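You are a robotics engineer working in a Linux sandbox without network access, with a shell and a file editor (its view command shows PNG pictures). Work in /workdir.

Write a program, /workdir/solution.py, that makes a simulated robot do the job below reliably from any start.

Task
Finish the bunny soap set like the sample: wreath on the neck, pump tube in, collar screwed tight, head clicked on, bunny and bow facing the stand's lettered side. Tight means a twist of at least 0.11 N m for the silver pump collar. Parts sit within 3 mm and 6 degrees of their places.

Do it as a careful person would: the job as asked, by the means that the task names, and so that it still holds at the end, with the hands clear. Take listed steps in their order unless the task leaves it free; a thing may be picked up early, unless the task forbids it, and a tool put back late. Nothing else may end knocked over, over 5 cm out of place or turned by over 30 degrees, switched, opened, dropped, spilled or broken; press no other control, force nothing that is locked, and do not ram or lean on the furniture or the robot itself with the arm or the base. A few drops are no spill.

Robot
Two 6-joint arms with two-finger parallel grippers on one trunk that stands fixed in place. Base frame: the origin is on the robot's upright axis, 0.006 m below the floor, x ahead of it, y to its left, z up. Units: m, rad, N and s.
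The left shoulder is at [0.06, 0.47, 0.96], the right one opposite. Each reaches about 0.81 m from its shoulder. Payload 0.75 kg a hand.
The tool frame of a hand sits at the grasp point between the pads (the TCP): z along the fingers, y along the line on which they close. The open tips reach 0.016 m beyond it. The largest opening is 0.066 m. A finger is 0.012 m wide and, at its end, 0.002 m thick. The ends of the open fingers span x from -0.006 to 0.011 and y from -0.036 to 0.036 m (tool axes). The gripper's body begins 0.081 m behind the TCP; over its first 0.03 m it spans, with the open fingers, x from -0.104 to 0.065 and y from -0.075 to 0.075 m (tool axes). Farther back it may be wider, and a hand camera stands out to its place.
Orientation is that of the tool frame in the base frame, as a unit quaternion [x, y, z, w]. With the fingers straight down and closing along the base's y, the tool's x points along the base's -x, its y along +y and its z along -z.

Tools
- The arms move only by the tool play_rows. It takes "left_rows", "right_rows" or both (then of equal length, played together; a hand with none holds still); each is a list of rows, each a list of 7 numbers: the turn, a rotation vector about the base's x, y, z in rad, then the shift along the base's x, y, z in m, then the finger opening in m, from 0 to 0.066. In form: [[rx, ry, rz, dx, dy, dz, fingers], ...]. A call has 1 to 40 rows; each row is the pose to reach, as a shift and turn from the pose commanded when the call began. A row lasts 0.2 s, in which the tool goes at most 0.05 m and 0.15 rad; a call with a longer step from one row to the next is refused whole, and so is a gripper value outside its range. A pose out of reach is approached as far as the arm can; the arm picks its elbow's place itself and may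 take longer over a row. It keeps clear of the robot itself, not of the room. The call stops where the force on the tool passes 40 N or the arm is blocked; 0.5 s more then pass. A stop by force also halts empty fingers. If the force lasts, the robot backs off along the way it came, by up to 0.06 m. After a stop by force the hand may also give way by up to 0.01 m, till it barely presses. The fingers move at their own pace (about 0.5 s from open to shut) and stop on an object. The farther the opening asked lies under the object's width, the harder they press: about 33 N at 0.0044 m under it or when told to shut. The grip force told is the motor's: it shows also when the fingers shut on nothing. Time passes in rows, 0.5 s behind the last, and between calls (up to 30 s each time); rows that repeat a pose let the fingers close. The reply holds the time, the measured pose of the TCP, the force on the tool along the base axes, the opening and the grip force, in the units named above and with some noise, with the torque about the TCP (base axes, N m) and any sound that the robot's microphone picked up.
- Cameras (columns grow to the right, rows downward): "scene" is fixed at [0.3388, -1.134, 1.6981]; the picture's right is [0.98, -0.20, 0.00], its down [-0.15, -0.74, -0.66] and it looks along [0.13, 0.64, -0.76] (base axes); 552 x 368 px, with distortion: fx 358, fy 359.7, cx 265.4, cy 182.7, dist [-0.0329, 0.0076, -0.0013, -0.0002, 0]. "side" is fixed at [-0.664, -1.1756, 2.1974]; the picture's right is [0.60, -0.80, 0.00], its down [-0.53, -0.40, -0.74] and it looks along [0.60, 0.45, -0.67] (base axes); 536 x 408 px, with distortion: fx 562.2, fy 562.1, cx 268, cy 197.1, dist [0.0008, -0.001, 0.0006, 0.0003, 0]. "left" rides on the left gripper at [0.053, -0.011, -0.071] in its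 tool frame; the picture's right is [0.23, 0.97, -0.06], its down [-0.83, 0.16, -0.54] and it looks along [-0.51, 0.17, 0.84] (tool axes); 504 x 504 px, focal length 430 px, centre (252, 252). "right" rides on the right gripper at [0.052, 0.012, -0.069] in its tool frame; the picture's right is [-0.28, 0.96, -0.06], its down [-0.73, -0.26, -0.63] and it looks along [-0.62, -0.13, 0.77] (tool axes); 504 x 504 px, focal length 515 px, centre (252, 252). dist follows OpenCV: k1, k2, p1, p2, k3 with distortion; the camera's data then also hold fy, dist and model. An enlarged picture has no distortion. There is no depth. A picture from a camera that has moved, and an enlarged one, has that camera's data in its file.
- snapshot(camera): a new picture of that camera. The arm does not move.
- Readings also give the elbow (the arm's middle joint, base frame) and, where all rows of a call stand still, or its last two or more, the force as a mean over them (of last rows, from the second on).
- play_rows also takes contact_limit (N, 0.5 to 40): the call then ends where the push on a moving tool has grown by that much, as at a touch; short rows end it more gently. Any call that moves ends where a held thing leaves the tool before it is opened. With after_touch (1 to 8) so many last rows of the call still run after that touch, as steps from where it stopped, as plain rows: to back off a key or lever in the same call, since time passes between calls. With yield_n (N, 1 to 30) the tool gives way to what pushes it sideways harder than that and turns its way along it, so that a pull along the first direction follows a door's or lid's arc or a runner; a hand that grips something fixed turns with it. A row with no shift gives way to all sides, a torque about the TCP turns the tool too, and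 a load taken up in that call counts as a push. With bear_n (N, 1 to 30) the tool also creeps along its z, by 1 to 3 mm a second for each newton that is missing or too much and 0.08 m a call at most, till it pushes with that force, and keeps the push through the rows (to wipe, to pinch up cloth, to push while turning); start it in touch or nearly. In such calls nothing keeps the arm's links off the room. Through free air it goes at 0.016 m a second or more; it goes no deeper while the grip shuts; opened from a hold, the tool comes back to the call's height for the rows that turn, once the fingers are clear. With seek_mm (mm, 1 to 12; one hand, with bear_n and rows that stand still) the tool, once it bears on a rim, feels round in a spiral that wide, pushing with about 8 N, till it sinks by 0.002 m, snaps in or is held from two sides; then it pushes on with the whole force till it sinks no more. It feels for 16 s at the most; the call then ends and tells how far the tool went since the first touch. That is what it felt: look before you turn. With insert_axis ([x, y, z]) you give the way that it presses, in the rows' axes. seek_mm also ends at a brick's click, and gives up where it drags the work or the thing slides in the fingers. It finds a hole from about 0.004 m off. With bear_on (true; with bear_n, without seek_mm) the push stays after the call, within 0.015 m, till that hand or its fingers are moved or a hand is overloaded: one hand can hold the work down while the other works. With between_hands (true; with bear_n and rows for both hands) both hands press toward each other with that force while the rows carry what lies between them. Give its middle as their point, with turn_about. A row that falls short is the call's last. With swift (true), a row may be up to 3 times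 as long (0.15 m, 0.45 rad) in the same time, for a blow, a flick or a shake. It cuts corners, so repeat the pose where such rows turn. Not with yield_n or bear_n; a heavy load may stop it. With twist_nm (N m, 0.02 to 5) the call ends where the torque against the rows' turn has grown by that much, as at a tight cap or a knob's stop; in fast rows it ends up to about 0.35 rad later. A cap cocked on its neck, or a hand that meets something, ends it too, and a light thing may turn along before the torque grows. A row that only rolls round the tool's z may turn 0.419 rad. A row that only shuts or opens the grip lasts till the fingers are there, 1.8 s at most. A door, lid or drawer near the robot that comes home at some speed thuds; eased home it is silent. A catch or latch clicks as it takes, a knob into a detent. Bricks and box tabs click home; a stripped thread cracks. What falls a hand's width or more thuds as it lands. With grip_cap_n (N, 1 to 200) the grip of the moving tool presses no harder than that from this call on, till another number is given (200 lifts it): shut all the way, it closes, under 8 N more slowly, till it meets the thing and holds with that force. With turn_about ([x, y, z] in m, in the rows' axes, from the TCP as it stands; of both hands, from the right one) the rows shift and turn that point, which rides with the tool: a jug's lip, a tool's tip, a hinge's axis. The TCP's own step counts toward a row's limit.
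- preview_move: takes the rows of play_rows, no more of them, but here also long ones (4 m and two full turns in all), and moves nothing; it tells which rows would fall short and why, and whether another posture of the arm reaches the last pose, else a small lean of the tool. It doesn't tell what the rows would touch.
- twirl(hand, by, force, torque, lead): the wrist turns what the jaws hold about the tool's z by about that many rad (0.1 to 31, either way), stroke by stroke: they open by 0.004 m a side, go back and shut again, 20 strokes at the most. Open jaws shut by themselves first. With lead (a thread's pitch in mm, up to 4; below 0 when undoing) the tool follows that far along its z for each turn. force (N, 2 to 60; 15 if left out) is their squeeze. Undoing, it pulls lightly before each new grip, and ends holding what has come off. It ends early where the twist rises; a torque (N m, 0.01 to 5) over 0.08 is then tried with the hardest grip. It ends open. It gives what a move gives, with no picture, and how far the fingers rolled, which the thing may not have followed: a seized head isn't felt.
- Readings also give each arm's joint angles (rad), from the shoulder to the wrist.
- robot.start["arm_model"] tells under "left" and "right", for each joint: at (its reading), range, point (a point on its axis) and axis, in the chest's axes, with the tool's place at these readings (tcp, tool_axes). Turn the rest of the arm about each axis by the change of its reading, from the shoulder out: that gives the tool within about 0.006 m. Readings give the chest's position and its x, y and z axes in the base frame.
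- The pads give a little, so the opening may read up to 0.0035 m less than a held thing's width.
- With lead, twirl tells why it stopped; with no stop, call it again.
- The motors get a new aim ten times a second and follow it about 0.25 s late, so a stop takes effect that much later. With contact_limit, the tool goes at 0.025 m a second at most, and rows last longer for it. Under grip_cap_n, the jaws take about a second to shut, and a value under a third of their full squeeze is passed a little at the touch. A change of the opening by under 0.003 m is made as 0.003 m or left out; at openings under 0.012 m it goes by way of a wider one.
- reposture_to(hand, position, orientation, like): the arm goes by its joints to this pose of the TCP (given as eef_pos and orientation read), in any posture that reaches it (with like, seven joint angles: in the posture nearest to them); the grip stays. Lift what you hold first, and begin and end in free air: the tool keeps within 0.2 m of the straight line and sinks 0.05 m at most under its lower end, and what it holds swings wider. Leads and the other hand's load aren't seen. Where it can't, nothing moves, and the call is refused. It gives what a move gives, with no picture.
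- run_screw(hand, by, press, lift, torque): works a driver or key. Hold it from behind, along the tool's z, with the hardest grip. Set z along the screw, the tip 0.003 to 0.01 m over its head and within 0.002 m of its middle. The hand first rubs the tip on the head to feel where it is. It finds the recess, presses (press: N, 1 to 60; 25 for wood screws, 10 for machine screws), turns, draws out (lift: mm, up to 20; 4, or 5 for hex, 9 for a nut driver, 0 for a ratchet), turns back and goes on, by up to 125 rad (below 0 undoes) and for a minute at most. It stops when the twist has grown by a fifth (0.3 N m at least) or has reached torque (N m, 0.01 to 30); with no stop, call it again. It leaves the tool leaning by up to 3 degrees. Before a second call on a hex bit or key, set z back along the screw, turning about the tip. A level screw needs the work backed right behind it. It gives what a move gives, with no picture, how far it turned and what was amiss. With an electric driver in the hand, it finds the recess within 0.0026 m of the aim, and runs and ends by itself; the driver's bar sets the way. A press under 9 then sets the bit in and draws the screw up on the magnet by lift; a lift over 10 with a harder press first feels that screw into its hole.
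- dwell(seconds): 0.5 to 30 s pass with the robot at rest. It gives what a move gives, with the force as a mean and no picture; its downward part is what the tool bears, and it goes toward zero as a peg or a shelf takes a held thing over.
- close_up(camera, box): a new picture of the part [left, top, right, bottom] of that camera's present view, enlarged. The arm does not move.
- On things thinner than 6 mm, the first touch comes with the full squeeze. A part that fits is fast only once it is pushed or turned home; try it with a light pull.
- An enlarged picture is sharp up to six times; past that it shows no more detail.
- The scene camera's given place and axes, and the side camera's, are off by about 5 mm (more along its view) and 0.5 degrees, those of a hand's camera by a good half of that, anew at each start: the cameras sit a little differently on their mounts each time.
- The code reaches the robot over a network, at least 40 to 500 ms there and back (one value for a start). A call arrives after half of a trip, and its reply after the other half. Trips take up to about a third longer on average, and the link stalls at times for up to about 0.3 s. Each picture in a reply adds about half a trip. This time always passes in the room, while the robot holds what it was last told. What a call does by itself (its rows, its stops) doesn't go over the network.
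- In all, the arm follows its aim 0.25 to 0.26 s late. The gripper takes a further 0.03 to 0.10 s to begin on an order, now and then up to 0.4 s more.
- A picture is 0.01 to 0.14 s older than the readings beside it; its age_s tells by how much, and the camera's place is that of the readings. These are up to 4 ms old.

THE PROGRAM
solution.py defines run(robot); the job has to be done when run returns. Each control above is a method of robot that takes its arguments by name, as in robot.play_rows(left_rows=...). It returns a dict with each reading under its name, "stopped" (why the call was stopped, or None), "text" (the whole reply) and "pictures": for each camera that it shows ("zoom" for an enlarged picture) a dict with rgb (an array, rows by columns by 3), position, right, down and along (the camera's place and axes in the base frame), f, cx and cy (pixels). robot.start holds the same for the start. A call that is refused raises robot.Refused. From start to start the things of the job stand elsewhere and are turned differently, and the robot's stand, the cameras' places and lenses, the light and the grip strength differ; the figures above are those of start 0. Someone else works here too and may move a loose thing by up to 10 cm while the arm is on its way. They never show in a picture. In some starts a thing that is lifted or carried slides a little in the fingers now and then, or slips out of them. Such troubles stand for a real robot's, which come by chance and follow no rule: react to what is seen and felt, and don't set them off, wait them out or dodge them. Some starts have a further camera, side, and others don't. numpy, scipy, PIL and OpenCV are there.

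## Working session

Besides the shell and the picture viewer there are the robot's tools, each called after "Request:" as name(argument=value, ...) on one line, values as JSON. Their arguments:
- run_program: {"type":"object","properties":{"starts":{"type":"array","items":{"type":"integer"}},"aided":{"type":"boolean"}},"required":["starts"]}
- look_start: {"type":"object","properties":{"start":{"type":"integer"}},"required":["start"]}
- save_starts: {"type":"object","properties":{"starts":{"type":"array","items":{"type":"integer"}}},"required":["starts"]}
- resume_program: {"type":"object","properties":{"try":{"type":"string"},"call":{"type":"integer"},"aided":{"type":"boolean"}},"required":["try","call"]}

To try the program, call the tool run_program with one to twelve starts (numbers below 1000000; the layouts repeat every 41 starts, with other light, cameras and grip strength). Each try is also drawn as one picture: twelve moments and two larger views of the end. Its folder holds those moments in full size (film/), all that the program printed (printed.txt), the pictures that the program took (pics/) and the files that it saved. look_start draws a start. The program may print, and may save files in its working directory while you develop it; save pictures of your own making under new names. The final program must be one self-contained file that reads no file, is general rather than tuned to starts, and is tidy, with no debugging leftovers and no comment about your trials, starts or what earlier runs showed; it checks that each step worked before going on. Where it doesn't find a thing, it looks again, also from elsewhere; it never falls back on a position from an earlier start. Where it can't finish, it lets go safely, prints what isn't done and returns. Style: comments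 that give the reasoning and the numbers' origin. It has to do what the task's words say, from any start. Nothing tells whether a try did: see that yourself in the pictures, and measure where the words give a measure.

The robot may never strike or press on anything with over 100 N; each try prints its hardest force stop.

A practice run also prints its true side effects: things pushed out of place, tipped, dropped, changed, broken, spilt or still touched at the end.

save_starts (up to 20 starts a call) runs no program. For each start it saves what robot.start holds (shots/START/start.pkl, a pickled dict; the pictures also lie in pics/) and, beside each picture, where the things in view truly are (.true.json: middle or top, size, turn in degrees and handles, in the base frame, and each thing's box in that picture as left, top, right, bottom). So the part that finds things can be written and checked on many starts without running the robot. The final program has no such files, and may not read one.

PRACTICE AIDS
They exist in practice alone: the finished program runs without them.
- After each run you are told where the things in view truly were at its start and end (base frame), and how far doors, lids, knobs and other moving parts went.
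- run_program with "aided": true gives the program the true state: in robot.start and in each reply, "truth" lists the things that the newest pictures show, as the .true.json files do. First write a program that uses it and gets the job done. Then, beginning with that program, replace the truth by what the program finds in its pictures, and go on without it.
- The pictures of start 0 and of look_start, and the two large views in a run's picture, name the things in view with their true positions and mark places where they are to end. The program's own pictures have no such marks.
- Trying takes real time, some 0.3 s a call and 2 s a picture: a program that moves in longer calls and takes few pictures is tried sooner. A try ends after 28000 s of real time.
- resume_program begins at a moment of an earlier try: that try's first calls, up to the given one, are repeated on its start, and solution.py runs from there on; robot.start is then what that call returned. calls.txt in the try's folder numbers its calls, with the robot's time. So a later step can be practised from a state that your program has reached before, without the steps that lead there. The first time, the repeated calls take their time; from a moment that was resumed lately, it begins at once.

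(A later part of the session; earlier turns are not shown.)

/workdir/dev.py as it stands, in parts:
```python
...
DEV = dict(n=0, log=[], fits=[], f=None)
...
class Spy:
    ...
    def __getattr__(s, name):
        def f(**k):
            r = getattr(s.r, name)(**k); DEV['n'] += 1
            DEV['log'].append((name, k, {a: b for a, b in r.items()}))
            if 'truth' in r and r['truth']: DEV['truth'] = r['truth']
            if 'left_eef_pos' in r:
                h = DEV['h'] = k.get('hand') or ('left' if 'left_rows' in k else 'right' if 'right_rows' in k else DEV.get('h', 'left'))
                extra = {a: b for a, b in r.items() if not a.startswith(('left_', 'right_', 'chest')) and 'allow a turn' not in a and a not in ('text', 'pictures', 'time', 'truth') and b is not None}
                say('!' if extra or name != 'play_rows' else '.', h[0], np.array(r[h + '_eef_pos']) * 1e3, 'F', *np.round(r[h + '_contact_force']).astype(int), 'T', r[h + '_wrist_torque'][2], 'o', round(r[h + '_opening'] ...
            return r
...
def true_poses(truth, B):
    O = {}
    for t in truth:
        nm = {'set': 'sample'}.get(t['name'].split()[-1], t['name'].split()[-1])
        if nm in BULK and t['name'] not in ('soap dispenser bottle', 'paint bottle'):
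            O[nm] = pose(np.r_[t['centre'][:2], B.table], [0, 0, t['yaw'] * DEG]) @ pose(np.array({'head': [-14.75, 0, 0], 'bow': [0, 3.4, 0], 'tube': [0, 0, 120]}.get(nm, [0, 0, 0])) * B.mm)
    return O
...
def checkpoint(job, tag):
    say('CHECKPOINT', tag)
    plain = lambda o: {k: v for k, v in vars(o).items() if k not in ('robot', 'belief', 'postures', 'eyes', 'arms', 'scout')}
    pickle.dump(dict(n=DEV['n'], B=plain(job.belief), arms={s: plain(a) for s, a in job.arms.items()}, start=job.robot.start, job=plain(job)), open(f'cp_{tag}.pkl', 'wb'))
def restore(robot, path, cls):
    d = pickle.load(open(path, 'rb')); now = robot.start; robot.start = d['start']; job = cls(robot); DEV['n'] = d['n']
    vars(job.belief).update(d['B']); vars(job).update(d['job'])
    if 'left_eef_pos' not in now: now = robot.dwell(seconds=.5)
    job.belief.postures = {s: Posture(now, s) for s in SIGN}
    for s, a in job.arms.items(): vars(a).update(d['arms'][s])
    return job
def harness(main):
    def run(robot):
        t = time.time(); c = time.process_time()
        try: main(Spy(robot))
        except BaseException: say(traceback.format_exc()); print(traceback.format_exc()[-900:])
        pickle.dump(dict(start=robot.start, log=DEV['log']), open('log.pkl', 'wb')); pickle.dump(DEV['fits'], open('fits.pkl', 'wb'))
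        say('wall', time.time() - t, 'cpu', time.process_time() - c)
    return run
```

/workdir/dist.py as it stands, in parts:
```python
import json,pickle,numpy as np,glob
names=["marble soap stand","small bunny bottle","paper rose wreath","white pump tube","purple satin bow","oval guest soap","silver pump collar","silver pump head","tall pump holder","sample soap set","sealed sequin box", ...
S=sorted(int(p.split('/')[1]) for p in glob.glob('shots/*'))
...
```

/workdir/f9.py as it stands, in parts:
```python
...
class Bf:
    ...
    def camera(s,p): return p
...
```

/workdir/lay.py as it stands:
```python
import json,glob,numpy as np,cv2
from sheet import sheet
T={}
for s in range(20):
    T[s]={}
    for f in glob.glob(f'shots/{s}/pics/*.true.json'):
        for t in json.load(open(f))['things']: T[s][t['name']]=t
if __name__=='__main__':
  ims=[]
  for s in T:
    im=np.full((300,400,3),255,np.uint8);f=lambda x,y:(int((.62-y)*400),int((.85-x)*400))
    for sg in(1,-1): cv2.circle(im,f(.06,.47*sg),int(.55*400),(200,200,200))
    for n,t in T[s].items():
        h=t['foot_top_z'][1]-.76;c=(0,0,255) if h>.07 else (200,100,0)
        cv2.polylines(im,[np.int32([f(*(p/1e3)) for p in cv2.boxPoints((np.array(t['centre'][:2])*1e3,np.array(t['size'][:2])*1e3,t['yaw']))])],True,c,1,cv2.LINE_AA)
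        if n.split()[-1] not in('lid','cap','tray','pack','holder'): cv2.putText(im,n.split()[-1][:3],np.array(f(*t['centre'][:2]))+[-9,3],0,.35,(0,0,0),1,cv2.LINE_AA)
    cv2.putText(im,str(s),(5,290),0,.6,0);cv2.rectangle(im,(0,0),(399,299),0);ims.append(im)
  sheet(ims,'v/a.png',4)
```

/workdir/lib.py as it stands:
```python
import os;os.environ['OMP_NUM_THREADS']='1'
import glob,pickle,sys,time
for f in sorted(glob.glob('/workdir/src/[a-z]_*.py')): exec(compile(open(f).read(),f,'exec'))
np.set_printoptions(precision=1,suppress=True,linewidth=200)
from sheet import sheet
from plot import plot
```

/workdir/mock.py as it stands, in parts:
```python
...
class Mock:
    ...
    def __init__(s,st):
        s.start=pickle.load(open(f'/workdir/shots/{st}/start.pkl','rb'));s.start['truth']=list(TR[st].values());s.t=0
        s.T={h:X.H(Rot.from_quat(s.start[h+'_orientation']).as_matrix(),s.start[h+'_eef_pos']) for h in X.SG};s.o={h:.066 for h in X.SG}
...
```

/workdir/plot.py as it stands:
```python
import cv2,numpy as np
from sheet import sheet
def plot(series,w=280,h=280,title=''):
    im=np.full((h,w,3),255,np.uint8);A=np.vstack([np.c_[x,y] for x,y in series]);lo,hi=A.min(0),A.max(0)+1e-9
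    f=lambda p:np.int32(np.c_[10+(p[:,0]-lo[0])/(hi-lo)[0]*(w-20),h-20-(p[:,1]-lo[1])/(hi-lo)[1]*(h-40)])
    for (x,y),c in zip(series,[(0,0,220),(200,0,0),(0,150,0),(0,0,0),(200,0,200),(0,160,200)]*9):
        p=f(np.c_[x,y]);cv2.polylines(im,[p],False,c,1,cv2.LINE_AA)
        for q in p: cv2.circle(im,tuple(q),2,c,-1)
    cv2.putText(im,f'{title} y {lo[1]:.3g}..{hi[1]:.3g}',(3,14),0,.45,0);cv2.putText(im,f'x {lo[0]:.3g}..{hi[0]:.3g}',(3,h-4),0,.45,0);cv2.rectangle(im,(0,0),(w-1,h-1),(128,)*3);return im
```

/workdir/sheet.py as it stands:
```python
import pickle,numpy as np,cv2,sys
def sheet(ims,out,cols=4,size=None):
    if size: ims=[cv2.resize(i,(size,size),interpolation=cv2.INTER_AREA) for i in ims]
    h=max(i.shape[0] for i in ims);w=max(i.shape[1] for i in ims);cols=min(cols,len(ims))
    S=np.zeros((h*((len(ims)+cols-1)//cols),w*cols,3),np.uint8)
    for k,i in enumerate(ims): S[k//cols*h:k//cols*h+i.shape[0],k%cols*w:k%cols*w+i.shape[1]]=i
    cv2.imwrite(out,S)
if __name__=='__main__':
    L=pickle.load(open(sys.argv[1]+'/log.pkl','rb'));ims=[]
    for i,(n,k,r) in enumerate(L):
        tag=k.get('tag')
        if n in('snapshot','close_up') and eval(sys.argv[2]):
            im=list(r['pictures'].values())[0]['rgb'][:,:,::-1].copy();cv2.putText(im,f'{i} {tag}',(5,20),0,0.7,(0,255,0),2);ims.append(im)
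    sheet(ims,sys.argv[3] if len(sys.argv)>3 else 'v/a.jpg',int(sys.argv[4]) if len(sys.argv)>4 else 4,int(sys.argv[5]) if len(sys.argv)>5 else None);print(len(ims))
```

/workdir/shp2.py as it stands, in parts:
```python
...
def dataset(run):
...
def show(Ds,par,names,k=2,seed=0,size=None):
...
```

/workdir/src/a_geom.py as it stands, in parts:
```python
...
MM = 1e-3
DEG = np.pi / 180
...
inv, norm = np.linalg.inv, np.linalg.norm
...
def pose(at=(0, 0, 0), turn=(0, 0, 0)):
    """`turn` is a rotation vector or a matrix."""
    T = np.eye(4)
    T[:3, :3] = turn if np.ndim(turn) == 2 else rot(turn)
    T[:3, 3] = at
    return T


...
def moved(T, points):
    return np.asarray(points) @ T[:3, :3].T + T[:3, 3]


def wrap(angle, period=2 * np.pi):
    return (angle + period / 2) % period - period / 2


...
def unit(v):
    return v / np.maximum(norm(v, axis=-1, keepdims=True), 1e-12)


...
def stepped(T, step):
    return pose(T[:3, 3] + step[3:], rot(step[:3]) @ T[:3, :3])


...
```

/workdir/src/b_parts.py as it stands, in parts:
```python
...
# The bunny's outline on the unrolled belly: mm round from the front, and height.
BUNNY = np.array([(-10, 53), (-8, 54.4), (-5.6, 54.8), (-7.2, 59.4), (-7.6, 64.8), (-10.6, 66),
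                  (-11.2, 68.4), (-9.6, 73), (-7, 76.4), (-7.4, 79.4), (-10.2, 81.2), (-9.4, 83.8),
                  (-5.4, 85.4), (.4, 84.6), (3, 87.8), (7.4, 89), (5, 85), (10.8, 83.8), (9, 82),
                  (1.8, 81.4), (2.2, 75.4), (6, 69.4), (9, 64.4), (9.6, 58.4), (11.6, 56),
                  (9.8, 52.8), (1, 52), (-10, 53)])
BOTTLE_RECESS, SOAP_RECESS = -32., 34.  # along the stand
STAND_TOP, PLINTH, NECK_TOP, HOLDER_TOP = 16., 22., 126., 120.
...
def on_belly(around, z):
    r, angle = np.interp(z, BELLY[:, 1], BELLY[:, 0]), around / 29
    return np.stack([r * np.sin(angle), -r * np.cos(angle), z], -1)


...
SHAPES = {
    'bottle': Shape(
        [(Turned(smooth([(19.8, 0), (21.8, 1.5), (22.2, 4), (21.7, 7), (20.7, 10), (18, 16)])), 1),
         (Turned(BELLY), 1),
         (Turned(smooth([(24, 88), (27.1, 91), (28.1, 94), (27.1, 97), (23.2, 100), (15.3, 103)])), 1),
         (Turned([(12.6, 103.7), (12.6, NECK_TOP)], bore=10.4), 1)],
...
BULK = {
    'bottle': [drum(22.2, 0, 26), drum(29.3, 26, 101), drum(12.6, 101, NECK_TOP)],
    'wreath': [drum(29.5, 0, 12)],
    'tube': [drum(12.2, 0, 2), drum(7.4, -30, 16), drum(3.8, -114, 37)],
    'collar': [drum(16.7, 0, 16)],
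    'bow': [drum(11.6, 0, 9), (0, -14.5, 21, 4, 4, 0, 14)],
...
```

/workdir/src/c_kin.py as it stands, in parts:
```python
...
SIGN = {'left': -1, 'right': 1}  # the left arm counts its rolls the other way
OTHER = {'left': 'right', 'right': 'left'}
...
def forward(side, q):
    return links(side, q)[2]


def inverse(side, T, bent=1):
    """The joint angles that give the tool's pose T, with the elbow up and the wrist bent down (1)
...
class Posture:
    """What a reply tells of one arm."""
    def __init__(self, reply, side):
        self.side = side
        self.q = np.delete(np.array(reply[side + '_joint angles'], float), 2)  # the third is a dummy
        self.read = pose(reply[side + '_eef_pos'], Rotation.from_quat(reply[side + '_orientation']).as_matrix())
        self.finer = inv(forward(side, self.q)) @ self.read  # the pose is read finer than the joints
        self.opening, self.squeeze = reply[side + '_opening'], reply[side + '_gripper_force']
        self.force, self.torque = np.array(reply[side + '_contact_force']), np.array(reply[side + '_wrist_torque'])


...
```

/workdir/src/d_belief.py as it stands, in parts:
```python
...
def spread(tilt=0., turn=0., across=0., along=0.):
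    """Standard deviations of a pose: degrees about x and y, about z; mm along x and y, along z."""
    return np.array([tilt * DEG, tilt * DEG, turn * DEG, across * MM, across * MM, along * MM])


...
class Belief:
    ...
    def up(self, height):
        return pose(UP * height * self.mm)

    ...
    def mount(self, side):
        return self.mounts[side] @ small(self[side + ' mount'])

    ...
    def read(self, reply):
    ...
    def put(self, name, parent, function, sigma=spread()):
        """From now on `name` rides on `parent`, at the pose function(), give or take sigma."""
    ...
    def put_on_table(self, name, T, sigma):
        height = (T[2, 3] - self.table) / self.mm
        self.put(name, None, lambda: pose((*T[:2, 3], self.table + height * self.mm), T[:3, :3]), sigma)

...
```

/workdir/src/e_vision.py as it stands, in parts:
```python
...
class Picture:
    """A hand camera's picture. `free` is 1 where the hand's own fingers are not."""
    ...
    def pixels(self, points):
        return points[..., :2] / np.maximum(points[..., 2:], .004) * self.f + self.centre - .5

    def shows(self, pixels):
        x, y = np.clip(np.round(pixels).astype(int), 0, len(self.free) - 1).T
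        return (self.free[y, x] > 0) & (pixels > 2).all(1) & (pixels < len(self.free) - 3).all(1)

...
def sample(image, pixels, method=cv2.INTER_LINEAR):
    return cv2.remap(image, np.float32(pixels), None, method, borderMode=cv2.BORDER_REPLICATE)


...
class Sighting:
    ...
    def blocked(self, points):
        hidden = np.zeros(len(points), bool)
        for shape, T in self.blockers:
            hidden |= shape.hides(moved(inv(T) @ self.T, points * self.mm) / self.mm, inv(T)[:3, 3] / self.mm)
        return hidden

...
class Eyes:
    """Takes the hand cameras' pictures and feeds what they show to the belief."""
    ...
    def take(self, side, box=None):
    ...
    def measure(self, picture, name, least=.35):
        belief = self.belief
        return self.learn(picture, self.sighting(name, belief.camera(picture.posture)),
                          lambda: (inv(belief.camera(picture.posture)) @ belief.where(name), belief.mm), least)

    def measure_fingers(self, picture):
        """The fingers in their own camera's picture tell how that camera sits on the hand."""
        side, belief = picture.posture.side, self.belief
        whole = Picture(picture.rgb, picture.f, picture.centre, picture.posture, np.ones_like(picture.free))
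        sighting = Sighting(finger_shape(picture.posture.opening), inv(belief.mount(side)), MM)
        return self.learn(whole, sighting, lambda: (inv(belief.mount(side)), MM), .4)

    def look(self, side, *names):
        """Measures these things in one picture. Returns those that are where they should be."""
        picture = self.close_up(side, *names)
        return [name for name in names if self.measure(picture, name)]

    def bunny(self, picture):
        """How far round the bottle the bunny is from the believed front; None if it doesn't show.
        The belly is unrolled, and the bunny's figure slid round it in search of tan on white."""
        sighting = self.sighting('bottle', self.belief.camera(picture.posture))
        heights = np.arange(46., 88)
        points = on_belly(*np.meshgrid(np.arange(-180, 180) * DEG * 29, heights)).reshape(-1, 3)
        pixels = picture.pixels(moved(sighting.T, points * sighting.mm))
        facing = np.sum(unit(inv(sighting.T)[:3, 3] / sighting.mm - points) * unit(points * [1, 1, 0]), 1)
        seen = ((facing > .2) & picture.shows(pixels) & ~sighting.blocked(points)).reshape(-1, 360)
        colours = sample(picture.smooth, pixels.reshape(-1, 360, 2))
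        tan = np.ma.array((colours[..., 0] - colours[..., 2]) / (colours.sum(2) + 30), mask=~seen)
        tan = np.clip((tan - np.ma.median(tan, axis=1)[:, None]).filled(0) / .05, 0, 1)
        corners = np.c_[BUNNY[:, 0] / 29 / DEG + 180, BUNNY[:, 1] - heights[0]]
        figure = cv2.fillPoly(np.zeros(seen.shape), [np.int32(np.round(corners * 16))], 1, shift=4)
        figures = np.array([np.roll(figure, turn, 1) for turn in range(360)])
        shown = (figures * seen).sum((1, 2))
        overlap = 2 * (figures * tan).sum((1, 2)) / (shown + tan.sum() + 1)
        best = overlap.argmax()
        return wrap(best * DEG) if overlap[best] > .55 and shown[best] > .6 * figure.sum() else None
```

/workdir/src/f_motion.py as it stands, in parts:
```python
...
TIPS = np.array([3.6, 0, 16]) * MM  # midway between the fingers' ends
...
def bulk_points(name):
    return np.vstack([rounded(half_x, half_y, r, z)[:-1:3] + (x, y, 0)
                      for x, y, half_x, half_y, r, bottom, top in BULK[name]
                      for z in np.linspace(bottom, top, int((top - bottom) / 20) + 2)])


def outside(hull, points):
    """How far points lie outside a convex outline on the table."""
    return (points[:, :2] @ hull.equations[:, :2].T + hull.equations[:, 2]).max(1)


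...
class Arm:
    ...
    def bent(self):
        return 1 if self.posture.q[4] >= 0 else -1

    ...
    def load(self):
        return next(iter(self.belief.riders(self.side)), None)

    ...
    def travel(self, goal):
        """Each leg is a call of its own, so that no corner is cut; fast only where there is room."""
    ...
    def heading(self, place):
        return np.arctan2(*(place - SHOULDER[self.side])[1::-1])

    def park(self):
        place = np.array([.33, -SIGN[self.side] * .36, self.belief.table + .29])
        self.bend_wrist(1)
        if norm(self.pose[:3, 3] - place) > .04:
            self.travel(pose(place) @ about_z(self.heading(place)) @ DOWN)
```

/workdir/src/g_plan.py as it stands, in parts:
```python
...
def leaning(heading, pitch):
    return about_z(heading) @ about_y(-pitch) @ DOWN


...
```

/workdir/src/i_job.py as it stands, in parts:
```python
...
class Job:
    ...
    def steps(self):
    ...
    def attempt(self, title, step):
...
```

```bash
            raise Trouble(f'no way to take the {name} to its place')
        return best[1:]

    def stopovers(self, name, here, there, turns):
        """The likeliest places for setting a part down on its way, as (cost, first Move, Target)."""
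        belief = self.belief
        places, room = self.spots(name)
        sides = [self.carry(name, here, np.zeros(here.shape), (0,)).side,
                 self.carry(name, np.zeros(here.shape), there, turns).side]
        far = [np.maximum(norm((places - SHOULDER[side])[:, :2], axis=1) - .53, 0) for side in sides]
        promise = sum(far) / .04 + 4 * np.exp(-room / .012) + norm(places - belief.where(name)[:3, 3], axis=1)
        obstacles = Obstacles(belief, 'left', belief.family(name))
        for _ in range(8):
            if not np.isfinite(promise).any():
                return
            place = places[promise.argmin()]
            promise[norm(places - place, axis=1) < .025] = np.inf
            spot = self.costs(name, pose(place))
            for turn in ALL_ROUND:
                target = self.on_table(place, turns=(turn,))
                gap = obstacles.distance(moved(pose(place, UP * HEADINGS[turn]), bulk_points(name) * belief.mm)).min()
                first = self.carry(name, here, spot, target.turns)
                second = self.carry(name, np.roll(spot, -turn, 1), there, turns)
                if gap > 4 * MM:
                    yield 3 + first.cost + second.cost + 8 * np.exp(-gap / (4 * MM)), first, target

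    def bench(self, side):
        """Where the bottle should stand for this hand to work on it from straight above while the
        other holds it, and from which heading that one comes. The place is None if it can stay."""
        belief = self.belief
        ignore = belief.family('bottle') + ['tube', 'collar']  # these will be on the bottle by then
        above, beside = (Obstacles(belief, s, ignore, alone=True) for s in (side, OTHER[side]))
        points = hand_points(WIDEST)

        def rated(place):
            tools = [pose(place) @ leaning(self.arms[side].heading(place) + turn, 0) for turn in (-2.4, -.8, .8, 2.4)]
            cost = max(self.strain(above, [belief.up(z) @ T for z in (136, 205)], points) for T in tools)
            headings = self.arms[OTHER[side]].heading(place) + np.arange(-5, 6) * .14
            if cost == np.inf:
                return cost, None
            holds = [self.side_hold(place, heading) for heading in headings]
            costs = [self.strain(beside, [T @ pose(-UP * back) for back in (0, .035, .07)], points, -1) for T in holds]
            costs += abs(headings - headings.mean())
            return cost + costs.min(), headings[costs.argmin()]

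        best = (*rated(belief.where('bottle')[:3, 3]), None)
        if best[0] > 4 and belief.parent['tube'] != 'bottle':
            for place, room in zip(*self.spots('bottle')):
                extra = 4 + 8 * np.exp(-room / (5 * MM))
                if extra < best[0]:
                    cost, heading = rated(place)
                    best = min(best, (cost + extra, heading, place), key=lambda option: option[0])
        if best[0] == np.inf:
            raise Trouble('no place where both hands can get at the bottle')
        return best[2], best[1]

    def viewpoints(self, point, ignore, slant, azimuth=None, distance=.17):
        """(Arm, pose) from which a free hand's camera sees a point between its open fingers, the
        best first: looking `slant` away from straight down and, if given, toward `azimuth`."""
        options = []
        for arm in [arm for arm in self.arms.values() if not arm.load]:
            eye = self.belief.mount(arm.side)[:3, 3]
            ray = unit(TIPS - eye)
            obstacles = Obstacles(self.belief, arm.side, alone=not self.arms[OTHER[arm.side]].load)
            for heading, pitch, farther in itertools.product(HEADINGS, PITCHES, (1, 1.4, 2)):
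                T = pose(point) @ leaning(heading, pitch) @ pose(-eye - ray * distance * farther)
                q, along = arm.reaches(T, bent=1), T[:3, :3] @ ray
                if q is not None:
                    toward = np.arctan2(along[1], along[0]) if azimuth is None else azimuth
                    cost = 4 * norm(along - leaning(toward, slant)[:3, 2]) + farther + .15 * norm(q - arm.q)
                    options.append((cost, arm, obstacles, T, q, moved(T, eye)))
        things, points = Obstacles(self.belief, 'left', ignore), hand_points(WIDEST)
        for _, arm, obstacles, T, q, eye in sorted(options, key=lambda option: option[0]):
            sight = np.linspace(point, eye, 25)
            if (things.distance(sight[4:]).min() > .012 and obstacles.other.query(sight)[0].min() > .035
                    and obstacles.gap(T, q, points) > .025 and moved(T, TIPS)[2] > self.belief.table + .04):
                yield arm, T
E
cat > src/h_scout.py <<'E'


class Scout:
    def __init__(self, belief, eyes, arms, planner):
        self.belief, self.eyes, self.arms, self.planner = belief, eyes, arms, planner
        self.missing = []

    def go(self, arm, T):
        """The other hand makes way first, unless it is at work."""
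        other = self.arms[OTHER[arm.side]]
        if not other.load:
            other.park()
        arm.bend_wrist(1)
        arm.travel(T)

    def view(self, point, ignore, slant, azimuth=None, distance=.17):
        """Brings a camera to where it sees a point well. Returns its side."""
        for arm, T in itertools.islice(self.planner.viewpoints(point, ignore, slant, azimuth, distance), 0, 25, 5):
            try:
                self.go(arm, T)
            except Trouble:
                continue
            if arm.opening < WIDEST:
                arm.fingers(WIDEST)
            return arm.side
        raise Trouble('no camera gets a view')

    def find(self):
        pass
E
cat > src/i_job.py <<'E'


# ----------------------------------------------------------------------------------------------
# The job
# ----------------------------------------------------------------------------------------------

# Where the collar rests on the thread and the head on the stem, before they are made fast.
RESTS = {'collar': 120., 'head': 157.}
TURNS = {'wreath': ALL_ROUND, 'tube': ALL_ROUND, 'collar': ALL_ROUND, 'soap': (0, 12)}
THREAD = 3.  # nominal mm a turn
TIGHT = .26  # N m: the 0.11 asked for, and as much again and more for the friction in the reading


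class Job:
    def __init__(self, robot):
        self.robot, self.belief = robot, Belief(robot.start)
        self.eyes = Eyes(robot, self.belief)
        self.arms = {side: Arm(robot, self.belief, side) for side in SIGN}
        self.planner = Planner(self.belief, self.arms)
        self.scout = Scout(self.belief, self.eyes, self.arms, self.planner)
        self.held = None  # the Move with which a hand holds its load
        self.worker = None  # the side that screws and clicks

    # -- Taking a part from here to there --

    def seat(self, name):
        belief, (onto, (x, y, z)) = self.belief, SEATS[name]

        def at():
            place = np.array([x, y, RESTS.get(name, z)]) * belief.mm
            if name in ('bow', 'head'):  # these go over the tube, which has some play in the neck
                place[:2] = moved(belief.between(onto, 'tube'), UP * (place[2] - NECK_TOP * belief.mm))[:2]
            return belief.where(onto) @ pose(place)

        return Target(onto, at, TURNS.get(name, (0,)))

    def check(self, side, name):
        """Makes sure that a thing still stands where it did, with all that is on it."""
        self.belief.loosen(name, spread(0, 1, .7, 0))
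        if not self.eyes.look(side, *self.belief.family(name)):
            raise Lost(name)

    def check_load(self, arm):
        """Sees how a part lies in the fingers; if not as it did, it may have slid."""
        name = arm.load
        for sigma in (spread(1, 1, .3, .3), spread(5, 5, 3, 3)):
            self.belief.loosen(name, sigma, arm.pose @ pose(TIPS))
            if self.eyes.look(arm.side, *self.belief.family(name)[::-1]):
                break
        if not self.holds(arm):
            raise Trouble(f'the {name} has slipped')

    def holds(self, arm):
        """The opening reads up to 3.5 mm under the width."""
        return -6 * MM < arm.posture.opening - self.planner.grip(arm.load).width * self.belief.mm < 3 * MM

    def hover(self, arm, at, height, look, point=TIPS, within=.7 * MM):
        """Brings the tool exactly over at(), coming from above and looking on the way."""
        for extra in (7 * MM, 0):
            if arm.pose[2, 3] - at()[2, 3] > height + 2 * extra or not extra:
                arm.glide(raised(at(), height + extra))
        look()
        arm.trim(raised(at(), arm.pose[2, 3] - at()[2, 3]), point, within)

    def pick(self, arm, name, move):
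        belief, grip = self.belief, self.planner.grip(name)
        gate = (grip.top - grip.tips) * belief.mm + 5 * MM

        def at():
            return belief.where(name) @ self.planner.grasp(name, move.heading, move.pitch)

        self.scout.go(arm, raised(at(), gate + .025))
        arm.fingers(self.planner.opening(name))
        self.check(arm.side, name)
        self.hover(arm, at, gate, lambda: self.check(arm.side, name), within=(.5 if name == 'wreath' else .8) * MM)
        if arm.sink(at()) > 2.5 * MM:
            raise Trouble(f'the fingers did not get round the {name}')
        arm.fingers(0, grip_cap_n=grip.force)
        belief.hand_over(name, arm.side)
        belief.loosen(name, spread(1.5, 3, 1, .7), arm.pose @ pose(TIPS))
        self.held = move
        if not self.holds(arm):
            raise Trouble(f'the fingers missed the {name}')
        arm.glide(raised(arm.pose, self.planner.lift(name)))
        self.check_load(arm)

    def place(self, arm, name, target, turn):
        belief, onto = self.belief, target.onto
        watcher = arm.side

        def at():
            return target.at() @ about_z(HEADINGS[turn]) @ belief.between(name, arm.side)

        def look():
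            self.check_load(arm)
            if onto:
                self.check(watcher, onto)
            if watcher != arm.side:
                self.eyes.look(watcher, name)

        self.scout.go(arm, raised(at(), self.planner.lift(name)))
        if onto and name == 'bottle':  # its belly hides its foot from the hand that carries it
            watcher = self.scout.view(target.at()[:3, 3] + UP * .04, belief.family(onto) + belief.family(name),
                                      55 * DEG, distance=.2)
        look()
        for height, within in GATES[name] if onto else [(7, 3)]:
            for _ in range(4):
                self.hover(arm, at, height * belief.mm, look, belief.between(arm.side, name)[:3, 3], within * MM)
                if arm.sink(raised(at(), max(height - 13, 0) * belief.mm)) < 3 * MM:
                    break
                arm.glide(raised(arm.pose, .02))
            else:
                raise Trouble(f'the {name} does not go in')
        if arm.sink(at()) > 3 * MM:
            raise Trouble(f'the {name} sticks short of its place')
        self.release(arm, onto)

    def release(self, arm, onto):
        """Lets go, and sees where the part has settled."""
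        belief, name = self.belief, arm.load
        grip = self.planner.grip(name)
        if onto:
            belief.hand_over(name, onto, spread(1.5, 2, 1, 1.5))
        else:
            belief.put(name, None, lambda: pose((*belief.where(name)[:2, 3], belief.table),
                                                UP * yaw_of(belief.where(name))), spread(0, 3, 2, 0))
        self.held = None
        arm.fingers(self.planner.opening(name))
        arm.glide(raised(arm.pose, (grip.top - grip.tips) * belief.mm + .02))
        self.check(arm.side, name)

    def bring(self, name, target):
        for _ in range(3):
            move, stop = self.planner.choose(name, target, self.held)
            arm = self.arms[move.side]
            if not self.held:
                self.pick(arm, name, move)
            self.place(arm, name, stop, move.turn)
            if stop is target:
                return arm
        raise Trouble(f'the {name} does not get to its place')

    def error(self, name, fast=True):
        """How far a part is from its seat: mm, and degrees."""
        onto, (x, y, z) = SEATS[name]
        T = self.belief.between(onto, name)
        turn = wrap(yaw_of(T), 2 * np.pi / len(TURNS.get(name, (0,)))) * (TURNS.get(name) is not ALL_ROUND)
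        place = np.array([x, y, z if fast else RESTS.get(name, z)]) * self.belief.mm
        return norm(T[:3, 3] - place) / MM, np.hypot(tilt_of(T), turn) / DEG

    def put_on(self, name):
        arm = self.bring(name, self.seat(name))
        self.check(arm.side, SEATS[name][0])
        shift, turn = self.error(name, fast=False)
        if shift > 3.5 or turn > 8:
            raise Trouble(f'the {name} sits {shift:.1f} mm and {turn:.0f} degrees off')

    # -- The other steps --

    def make_room(self):
        """The hand nearer to the tube works from above; the bottle goes where the other can hold it."""
        tube = self.belief.where('tube')[:3, 3]
        self.worker = min(SIGN, key=lambda side: norm(tube - SHOULDER[side]))
        place = self.planner.bench(self.worker)[0]
        if place is not None:
            self.bring('bottle', self.planner.on_table(place, turns=ALL_ROUND))

    def above(self, name, height, roll=0.):
        """The worker's tool on a part's axis, the fingers' ends at that height, the wrist rolled."""
        place = moved(self.belief.where(name), UP * height * self.belief.mm)
        return pose(place + UP * TIPS[2]) @ leaning(self.arms[self.worker].heading(place) - roll, 0)

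    def hold_bottle(self, helper):
        belief, heading = self.belief, self.planner.bench(self.worker)[1]

        def at(back):
            return self.planner.side_hold(belief.where('bottle')[:3, 3], heading) @ pose(-UP * back)

        self.arms[self.worker].park()
        helper.fingers(WIDEST)
        helper.bend_wrist(-1)
        helper.travel(at(.07))
        for back in (.05, .03):
            self.check(helper.side, 'bottle')
            helper.glide(at(back))
        self.check(helper.side, 'bottle')
        for back in (.018, .008, 0, 0):
            helper.glide(at(back))
        helper.fingers(0, grip_cap_n=20)
        belief.loosen('bottle', spread(0, 2, 1.5, 0))
        if helper.posture.opening < 46 * belief.mm:  # the belly is 55 wide there
            raise Trouble('the helping hand missed the bottle')

    def stroke(self, arm):
        """Turns the gripped collar as far as the wrist goes. True once it is tight."""
        def room():
            return HIGHEST[5] - SIGN[arm.side] * arm.q[5]

        arm.press(4)  # for the thread to catch
        arm.roll(.04, .02)
        idle = min(arm.posture.torque[2], .1)
        while room() > .4:
            # Slow rows, because the stop comes a quarter of a second late and the seat is hard.
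            if arm.roll(min(room() - .3, 2.7), .07, THREAD * self.belief.mm, twist_nm=.1)['stopped']:
                twists = []
                for _ in range(14):
                    arm.roll(.015)
                    twists.append(arm.posture.torque[2] - idle)
                    if np.mean(twists[-2:]) > TIGHT:
                        arm.roll(-.035)  # lets the wrist's spring unwind
                        return True
        return False

    def screw(self):
        belief, arm, helper = self.belief, self.arms[self.worker], self.arms[OTHER[self.worker]]
        self.hold_bottle(helper)

        def at():
            return self.above('collar', GRIPS['collar'].tips, -2.75)

        arm.fingers(self.planner.opening('collar') + 2 * LEEWAY)
        arm.travel(raised(at(), .055))
        self.check(arm.side, 'bottle')
        for _ in range(5):
            self.hover(arm, at, .012, lambda: self.check(arm.side, 'bottle'), UP * TIPS[2], .5 * MM)
            arm.sink(at())
            free = arm.bias
            arm.fingers(0, grip_cap_n=HARD)
            tight = self.stroke(arm)
            arm.send([arm.q], arm.bias if tight else free)
            arm.fingers(self.planner.opening('collar') + 2 * LEEWAY)
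            arm.glide(raised(arm.pose, .055 if tight else .022))
            belief.loosen('collar', spread(1, 0, .5, 3))
            belief.loosen('tube', spread(1, 0, .7, .3))
            belief.loosen('wreath', spread(0, 5, .3, 0))
            self.check(arm.side, 'bottle')
            if tight:
                break
            arm.roll(SIGN[arm.side] * (arm.solve(at()) - arm.q)[5])
        self.let_go(helper)
        belief.loosen('bottle', spread(0, 2, 1.5, 0))
        self.check(arm.side, 'bottle')
        if not tight or self.error('collar')[0] > 2.5:
            raise Trouble('the collar does not run down its thread')
        self.planner.handle = 'collar'

    def find_bunny(self, azimuths):
        """Looks at the belly toward one azimuth after another until the bunny shows."""
        belief = self.belief
        for azimuth in azimuths:
            side = self.scout.view((belief.where('bottle') @ belief.up(85))[:3, 3], belief.family('bottle'),
                                   60 * DEG, azimuth)
            self.check(side, 'bottle')
            angle = self.eyes.bunny(self.eyes.close_up(side, 'bottle'))
            if angle is not None:
                belief.turn_axes('bottle', angle)
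                return True
        return False

    def find_front(self):
        belief = self.belief
        if not self.find_bunny(np.array([0, -75, 75, -150, 150]) * DEG):
            T = belief.where('bottle')
            self.bring('bottle', self.planner.on_table(T[:3, 3], yaw_of(T), range(9, 16)))
            raise Trouble('the bunny does not show')
        self.find_bunny([yaw_of(belief.where('bottle')) + np.pi / 2])  # once more, face to face

    def click(self):
        """Presses the head home with the shut fingers' ends: held by its sides, it would slide."""
        belief, arm = self.belief, self.arms[self.worker]

        def at():
            return self.above('head', 17.7) @ pose(-TIPS * [1, 0, 0])

        self.scout.go(arm, raised(at(), .025))
        self.check(arm.side, 'bottle')
        arm.fingers(.006)
        self.hover(arm, at, .006, lambda: self.check(arm.side, 'bottle'))
        arm.sink(at())
        free = arm.bias
        for _ in range(12):
            if arm.press(3).get('heard') or arm.posture.force[2] > 33:
                break
        arm.send([arm.q] * 2, free)
        arm.glide(raised(arm.pose, .025))
        arm.fingers(WIDEST)
        belief.loosen('head', spread(2, 2, .5, 4))
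        self.check(arm.side, 'bottle')
        if self.error('head')[0] > 2.5:
            raise Trouble('the head has not clicked on')
        self.planner.handle = 'head'

    # -- When something goes wrong --

    def let_go(self, arm):
        """The helping hand opens and draws back the way it came."""
        arm.fingers(WIDEST)
        arm.glide(arm.pose @ pose(-UP * .07))

    def recover(self, trouble):
        raise trouble

    def steps(self):
        return [
            ('wreath on the neck', lambda: self.put_on('wreath')),
            ('bottle within both hands\' reach', self.make_room),
            ('pump tube in', lambda: self.put_on('tube')),
            ('collar on', lambda: self.put_on('collar')),
            ('collar screwed tight', self.screw),
            ('bunny found', self.find_front),
            ('bow on', lambda: self.put_on('bow')),
            ('head on', lambda: self.put_on('head')),
            ('head clicked', self.click),
            ('soap on the stand', lambda: self.put_on('soap')),
            ('bottle on the stand', lambda: self.put_on('bottle')),
        ]

    def attempt(self, title, step):
        for _ in range(5):
            try:
                self.scout.find()
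                step()
                return True
            except (Trouble, self.robot.Refused) as trouble:
                print(f'{title}: {trouble}')
                self.recover(trouble)
        return False
E
cat > f9.py <<'E'
from shp2 import dataset
from lib import *
class Bf:
    parent={'bottle':None,'holder':None}
    def camera(s,p): return p
    def where(s,n): return s.O[n]
for r in('runs/006_start15','runs/006_start2','runs/004_start14'):
    D=dataset(r);E=Eyes.__new__(Eyes);E.belief=B=Bf();B.O=D['st']['O'];B.mm=D['s']*MM;out=[]
    for v in D['V']:
        if v['zoom'] and v['tag']!='bottle': continue
        Tc=D['st']['Ts'][v['k']];p=v['p'];pic=Picture(p['rgb'],p['f'],(p['cx'],p['cy']),Tc,np.float32(v['mask']==0) if not v['zoom'] else np.ones((504,504),np.float32))
        e=(inv(B.O['bottle'])@Tc)[:3,3]-[0,0,.07]
        if not pic.shows(pic.pixels(moved(inv(Tc)@B.O['bottle'],[[0,0,.07]])))[0]: continue
        a=E.bunny(pic);out.append((round(np.arctan2(e[0],-e[1])/DEG),round(np.arccos(unit(e)[2])/DEG),None if a is None else round(a/DEG)))
    print(*[f'{a}/{b}:{c}' for a,b,c in sorted(out,key=lambda o:o[0]) if b>25])
E
OMP_NUM_THREADS=1 python3 f9.py
```

```text
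-22/54:-2 -22/54:-1 -19/35:None -19/35:None -7/28:-1 -5/37:-2 -5/37:-1 1/63:-2 1/63:-1 5/48:-2 5/48:-1 9/39:-1 14/41:-2 14/41:-2 15/50:-1 18/58:-2 21/55:-2 21/55:-2 23/62:-2 24/56:-2 25/40:-2 25/40:-1 28/48:-2 28/48:-2 29/43:-2 29/43:-2 32/58:-2 32/58:-2 34/53:-2 34/53:-2 34/30:-2 34/30:-1 40/62:-1 42/56:-2 42/56:-2
78/38:None 89/64:148 91/64:152 92/55:155 92/55:None
-20/48:None -20/48:None -2/53:-1 9/30:-2 9/30:-1 11/69:-2 11/69:-1 78/74:None
```

```bash
cd /workdir && cat > f10.py <<'E'
from shp2 import dataset
from lib import *
ims=[]
for r in('runs/006_start15','runs/006_start2','runs/004_start14'):
    D=dataset(r);O=D['st']['O'];mm=D['s']*MM;k=0
    for v in D['V']:
        if not v['zoom'] or v['tag']!='bottle': continue
        Tc=D['st']['Ts'][v['k']];p=v['p'];pic=Picture(p['rgb'],p['f'],(p['cx'],p['cy']),Tc,np.ones((504,504),np.float32));T=inv(Tc)@O['bottle']
        points = on_belly(*np.meshgrid(np.arange(-180, 180,.75) * DEG * 29, np.arange(92,40,-.4)))
        facing = np.sum(unit(inv(T)[:3, 3] / mm - points) * unit(points * [1, 1, 0]), -1)
        im=sample(p['rgb'][:,:,::-1],pic.pixels(moved(T,points*mm)))*(facing>.2)[...,None]
        cv2.polylines(im,[np.int32(np.c_[(BUNNY[:,0]/29/DEG+180)/.75,(92-BUNNY[:,1])/.4])],1,(255,0,0))
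        k+=1
        if k<=3: ims.append(im)
while len(ims)%3: ims.append(ims[0]*0)
cv2.imwrite('v/a.jpg',np.vstack([np.hstack(ims[i:i+3]) for i in range(0,len(ims),3)]))
E
OMP_NUM_THREADS=1 python3 f10.py
```

```text
(no output)
```

View /workdir/v/a.jpg

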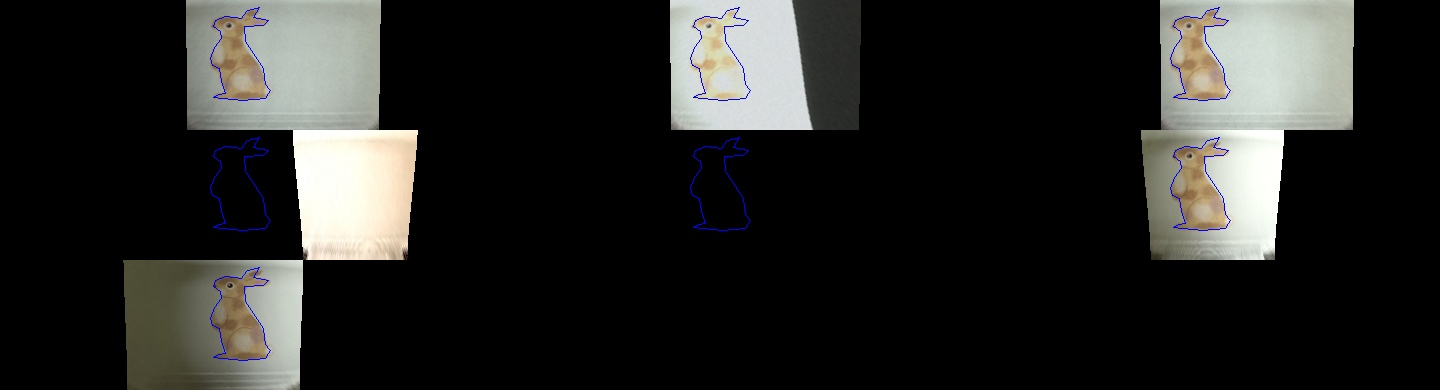

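```bash
cd /workdir && python3 - <<'E'
f='src/e_vision.py';s=open(f).read();a=s.index('    def bunny(')
s=s[:a]+'''    def bunny(self, picture):
        """How far round the bottle the bunny is from the believed front; None if it doesn't show.
        Its outline is slid round the belly until there is tan just inside and white just outside."""
        sighting = self.sighting('bottle', self.belief.camera(picture.posture))
        rim = np.linspace(BUNNY[:-1], BUNNY[1:], 4)[1:3].reshape(-1, 2)
        outward = np.tile(unit(np.diff(BUNNY, axis=0))[:, ::-1] * [-1, 1], (2, 1))
        angles = np.arange(-180, 180) * DEG
        tans = []
        for around, z in ((rim - .7 * outward).T, (rim + .7 * outward).T):
            points = on_belly(around + 29 * angles[:, None], z + 0 * angles[:, None])
            pixels = picture.pixels(moved(sighting.T, points * sighting.mm))
            colours = sample(picture.smooth, pixels)
            tans.append((colours[..., 0] - colours[..., 2]) / (colours.sum(2) + 30))
        points, pixels = points.reshape(-1, 3), pixels.reshape(-1, 2)
        facing = np.sum(unit(inv(sighting.T)[:3, 3] / sighting.mm - points) * unit(points * [1, 1, 0]), 1)
        seen = ((facing > .2) & picture.shows(pixels) & ~sighting.blocked(points)).reshape(len(angles), -1)
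        scores = np.sum(np.tanh((tans[0] - tans[1]) / .04) * seen, 1) / np.maximum(seen.sum(1), .7 * len(rim))
        if scores.max() < .3:
            return None
        return np.angle(np.maximum(scores - .8 * scores.max(), 0) @ np.exp(1j * angles))
'''
open(f,'w').write(s)
E
sed -i 's/^for r in/import inspect\nsrc=open("src\/e_vision.py").read().replace("        if scores.max() < .3:","        globals()[\\"SCO\\"]=scores.max()\\n        if scores.max() < .3:");exec(src)\nfor r in/; s/None if a is None else round(a\/DEG)/(f"{SCO:.2f}"+("" if a is None else f"@{a\/DEG:.1f}"))/' f9.py; OMP_NUM_THREADS=1 python3 f9.py
```

```text
-22/54:0.62@-1.4 -22/54:0.85@-1.2 -19/35:0.65@-1.2 -19/35:0.79@-1.1 -7/28:0.65@-1.1 -5/37:0.62@-1.3 -5/37:0.83@-1.1 1/63:0.66@-1.2 1/63:0.88@-1.2 5/48:0.59@-1.1 5/48:0.86@-1.2 9/39:0.59@-1.1 14/41:0.60@-1.3 14/41:0.85@-1.2 15/50:0.77@-1.1 18/58:0.74@-1.3 21/55:0.65@-1.2 21/55:0.87@-1.3 23/62:0.66@-1.3 24/56:0.73@-1.4 25/40:0.63@-1.1 25/40:0.84@-1.1 28/48:0.62@-1.2 28/48:0.87@-1.2 29/43:0.57@-1.2 29/43:0.84@-1.2 32/58:0.69@-1.2 32/58:0.88@-1.3 34/53:0.43@-1.5 34/53:0.66@-1.4 34/30:0.52@-1.5 34/30:0.73@-1.0 40/62:0.67@-1.5 42/56:0.62@-1.1 42/56:0.86@-1.2
78/38:0.03 89/64:0.13 91/64:0.08 92/55:0.08 92/55:0.07
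-20/48:0.86@-0.4 -20/48:0.84@-0.5 -2/53:0.87@-0.6 9/30:0.80@-0.5 9/30:0.82@-0.7 11/69:0.88@-0.7 11/69:0.88@-0.8 78/74:0.03
```

```bash
cd /workdir && python3 - <<'E'
import re,textwrap
f='src/b_parts.py';s=open(f).read();a=s.index('BUNNY = ');b=s.index('BOTTLE_RECESS, SOAP')
P=eval(s[a+17:b].strip()[:-1]);t=', '.join(f'({x-.4:.1f},~{z:g})'.replace('.0,',',') for x,z in P)
s=s[:a]+'\n'.join(textwrap.wrap('BUNNY = np.array(['+t+'])',108,subsequent_indent=' '*18)).replace('~',' ')+'\n'+s[b:];open(f,'w').write(s)
f='dev.py';s=open(f).read()
s=s.replace("and 'allow a turn' not in a","and 'allow a turn' not in a and not a.startswith('stopped in')")
s=s.replace("('robot', 'belief', 'postures', 'eyes', 'arms', 'scout')","('robot', 'belief', 'postures', 'eyes', 'arms', 'scout', 'planner', 'held')").replace("job=plain(job))","job=plain(job), planner=plain(job.planner), scout=plain(job.scout))").replace("vars(job).update(d['job'])","vars(job).update(d['job']); vars(job.planner).update(d['planner']); vars(job.scout).update(d['scout'])")
s=s.replace("def harness(main):",'''def brief(a):
    if isinstance(a, Arm): return a.side
    if isinstance(a, Move): return f'{a.side}/h{a.heading * 15}/p{PITCHES[a.pitch] / DEG:.0f}/t{a.turn * 15}/c{a.cost:.1f}'
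    if isinstance(a, Target): return a.onto or str(a.at()[:2, 3] * 1e3)
    if isinstance(a, (float, np.floating)): return f'{a:.4g}'
    if isinstance(a, (tuple, list)): return '(' + ' '.join(map(brief, a)) + ')'
    if isinstance(a, np.ndarray): return str((a[:3, 3] if a.ndim == 2 else a) * 1e3)
    return '' if callable(a) else str(a)
def trace(cls, *names, before=True):
    for n in names:
        def w(s, *a, _f=getattr(cls, n), _n=n, **k):
            if before: say('>', _n, brief(a))
            r = _f(s, *a, **k)
            if not before: say('<', _n, brief(a), '=', brief(r))
            return r
        setattr(cls, n, w)
trace(Job, 'pick', 'place', 'release', 'hold_bottle', 'stroke', 'recover'); trace(Job, 'error', before=False); trace(Planner, 'choose', 'bench', before=False)
trace(Arm, 'sink', 'trim', before=False); trace(Eyes, 'bunny', before=False); trace(Scout, 'view', before=False)
def short(t):
    nm = {'set': 'sample'}.get(t['name'].split()[-1], t['name'].split()[-1])
    return nm if nm in BULK and t['name'] not in ('soap dispenser bottle', 'paint bottle') else None
_attempt = Job.attempt
def _a(s, title, step):
    checkpoint(s, title.replace(' ', '_').replace("'", '')[:14]); r = _attempt(s, title, step)
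    say('DONE' if r else 'FAILED', title, *[(short(t), *t['centre'][:2], t['foot_top_z'][0], t['yaw'], t['tilt']) for t in DEV.get('truth', []) if short(t) and (short(t) in title or short(t) == 'bottle')])
    return r
Job.attempt = _a
def aided_survey(job):
    B = job.belief
    for n, T in true_poses(job.robot.start['truth'], B).items():
        B.put_on_table(n, T, spread(2 * (n == 'tube'), 2, 1, 2 * (n == 'tube'))); B.ground = np.vstack([B.ground, moved(T, bulk_points(n) * B.mm)[:, :2]])
    for h in ('right', 'left'):
        arm = job.arms[h]; P = np.array([.4, -SIGN[h] * .1, .78]); job.arms[OTHER[h]].park()
        for dy, pitch in ((0, -.1), (-.7 * SIGN[h], .05)):
            eye = B.mount(h)[:3, 3]; arm.travel(pose(P) @ leaning(arm.heading(P) + dy, pitch) @ pose(-eye - unit(TIPS - eye) * .38)); p = job.eyes.take(h); job.eyes.measure_fingers(p)
            for n in SHAPES: job.eyes.measure(p, n)
            for n in ('stand', 'bottle', 'tube'): job.eyes.look(h, n)
def harness(main):''')
open(f,'w').write(s)
E
cat > y1.py <<'E'
@harness
def run(robot):
    job = Job(robot); aided_survey(job)
    for title, step in job.steps():
        if not job.attempt(title, step): break
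    for a in job.arms.values(): a.park()
E
cat > mock2.py <<'E'
"""ideal kinematics, no vision: planning test. usage: mock2.py layouts..."""
from lib import *
import traceback,json
from lay import T as TR
exec(compile(open('dev.py').read(),'dev.py','exec'))
checkpoint=lambda *a:None
class Mock:
    class Refused(Exception): pass
    def __init__(s,st):
        s.start=pickle.load(open(f'/workdir/shots/{st}/start.pkl','rb'));s.start['truth']=list(TR[st].values());s.n=0;s.bent={h:1 for h in SIGN}
        s.T={h:Posture(s.start,h).read for h in SIGN};s.o={h:.066 for h in SIGN}
    def reply(s):
        r=dict(stopped=None,text='',heard='snap');s.n+=1
        for h,T in s.T.items():
            q=inverse(h,T,s.bent[h]);assert q is not None
            r.update({h+'_eef_pos':T[:3,3].tolist(),h+'_orientation':Rotation.from_matrix(T[:3,:3]).as_quat(),h+'_opening':s.o[h],h+'_gripper_force':0,h+'_contact_force':[0,0,0],h+'_wrist_torque':[0,0,0],h+'_joint angles':np.insert(q,2,0)})
        return r
    def play_rows(s,**k):
        for h in SIGN:
            if h+'_rows' in k:
                assert 0<len(k[h+'_rows'])<=40;json.dumps(k);w=np.array(k[h+'_rows'][-1]);s.T[h]=stepped(s.T[h],w[:6])
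                if w[6]: s.o[h]=w[6]
                elif 'grip_cap_n' in k: s.o[h]-=.008 if s.o[h]<.066 else .006
        return s.reply()
    def reposture_to(s,hand,like,**k): q=np.delete(like,2);s.T[hand]=forward(hand,q);s.bent[hand]=np.sign(q[4]);return s.reply()
Eyes.look=lambda s,side,*n:list(n);Eyes.take=Eyes.close_up=Eyes.measure=Eyes.measure_fingers=lambda *a,**k:1;Eyes.bunny=lambda *a:0.
_st=Job.stroke
def st(s,arm): _st(s,arm);B=s.belief;B.put('collar','bottle',lambda:B.up(114.9));return True
Job.stroke=st
_er=Job.error;Job.error=lambda s,n,fast=True:(0,0) if n=='head' else _er(s,n,fast)
def rec(s,t): raise t
Job.recover=rec
for lay in map(int,sys.argv[1:]):
    out=[]
    def say(*a):
        if a[0]=='>' and a[1]=='place': out.append(a[2].split()[1]+':'+DEV['mv']+('' if a[2].split()[2] in('bottle','stand') else '->T'))
        if a[1:2]==('choose',): m=a[4].split()[0][1:].split('/');DEV['mv']=m[0][0]+m[2][1:]+m[4]
        if a[1:2]==('bench',): out.append('B')
    m=Mock(lay%20);job=Job(m);B=job.belief;t=TR[lay%20]['marble soap stand'];B.x[0]=t['size'][0]/.14;B.x[1]=t['foot_top_z'][0];t0=time.time()
    if lay>=20:
        rng=np.random.default_rng(lay);d=rng.uniform(-.03,.03,2);m.start['truth']=[dict(t,centre=np.array(t['centre'][:2])+d,yaw=t['yaw']+(rng.uniform(0,360) if short(t) in('bottle','bow') else 180*rng.integers(2)*(short(t)!='sample'))) for t in m.start['truth']]
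    try:
        aided_survey(job)
        for title,step in job.steps(): job.attempt(title,step)
        for a in job.arms.values(): a.park()
    except Trouble as e: out.append('FAIL '+str(e)+' '+'>'.join(f.name for f in traceback.extract_tb(e.__traceback__)[4:] if f.name not in('w','<lambda>','attempt')))
    print(lay,m.n,f'{time.time()-t0:.0f}s',*out,flush=True)
E
python3 mock2.py 13 1
```

```text
collar on: the collar sits 4.9 mm and 1 degrees off
13 106 5s wreath:l0c2.2 B tube:l0c4.7 collar:l0c1.1 FAIL the collar sits 4.9 mm and 1 degrees off put_on
wreath on the neck: the wreath sits 6.5 mm and 1 degrees off
1 38 2s wreath:l0c2.1 FAIL the wreath sits 6.5 mm and 1 degrees off put_on
```

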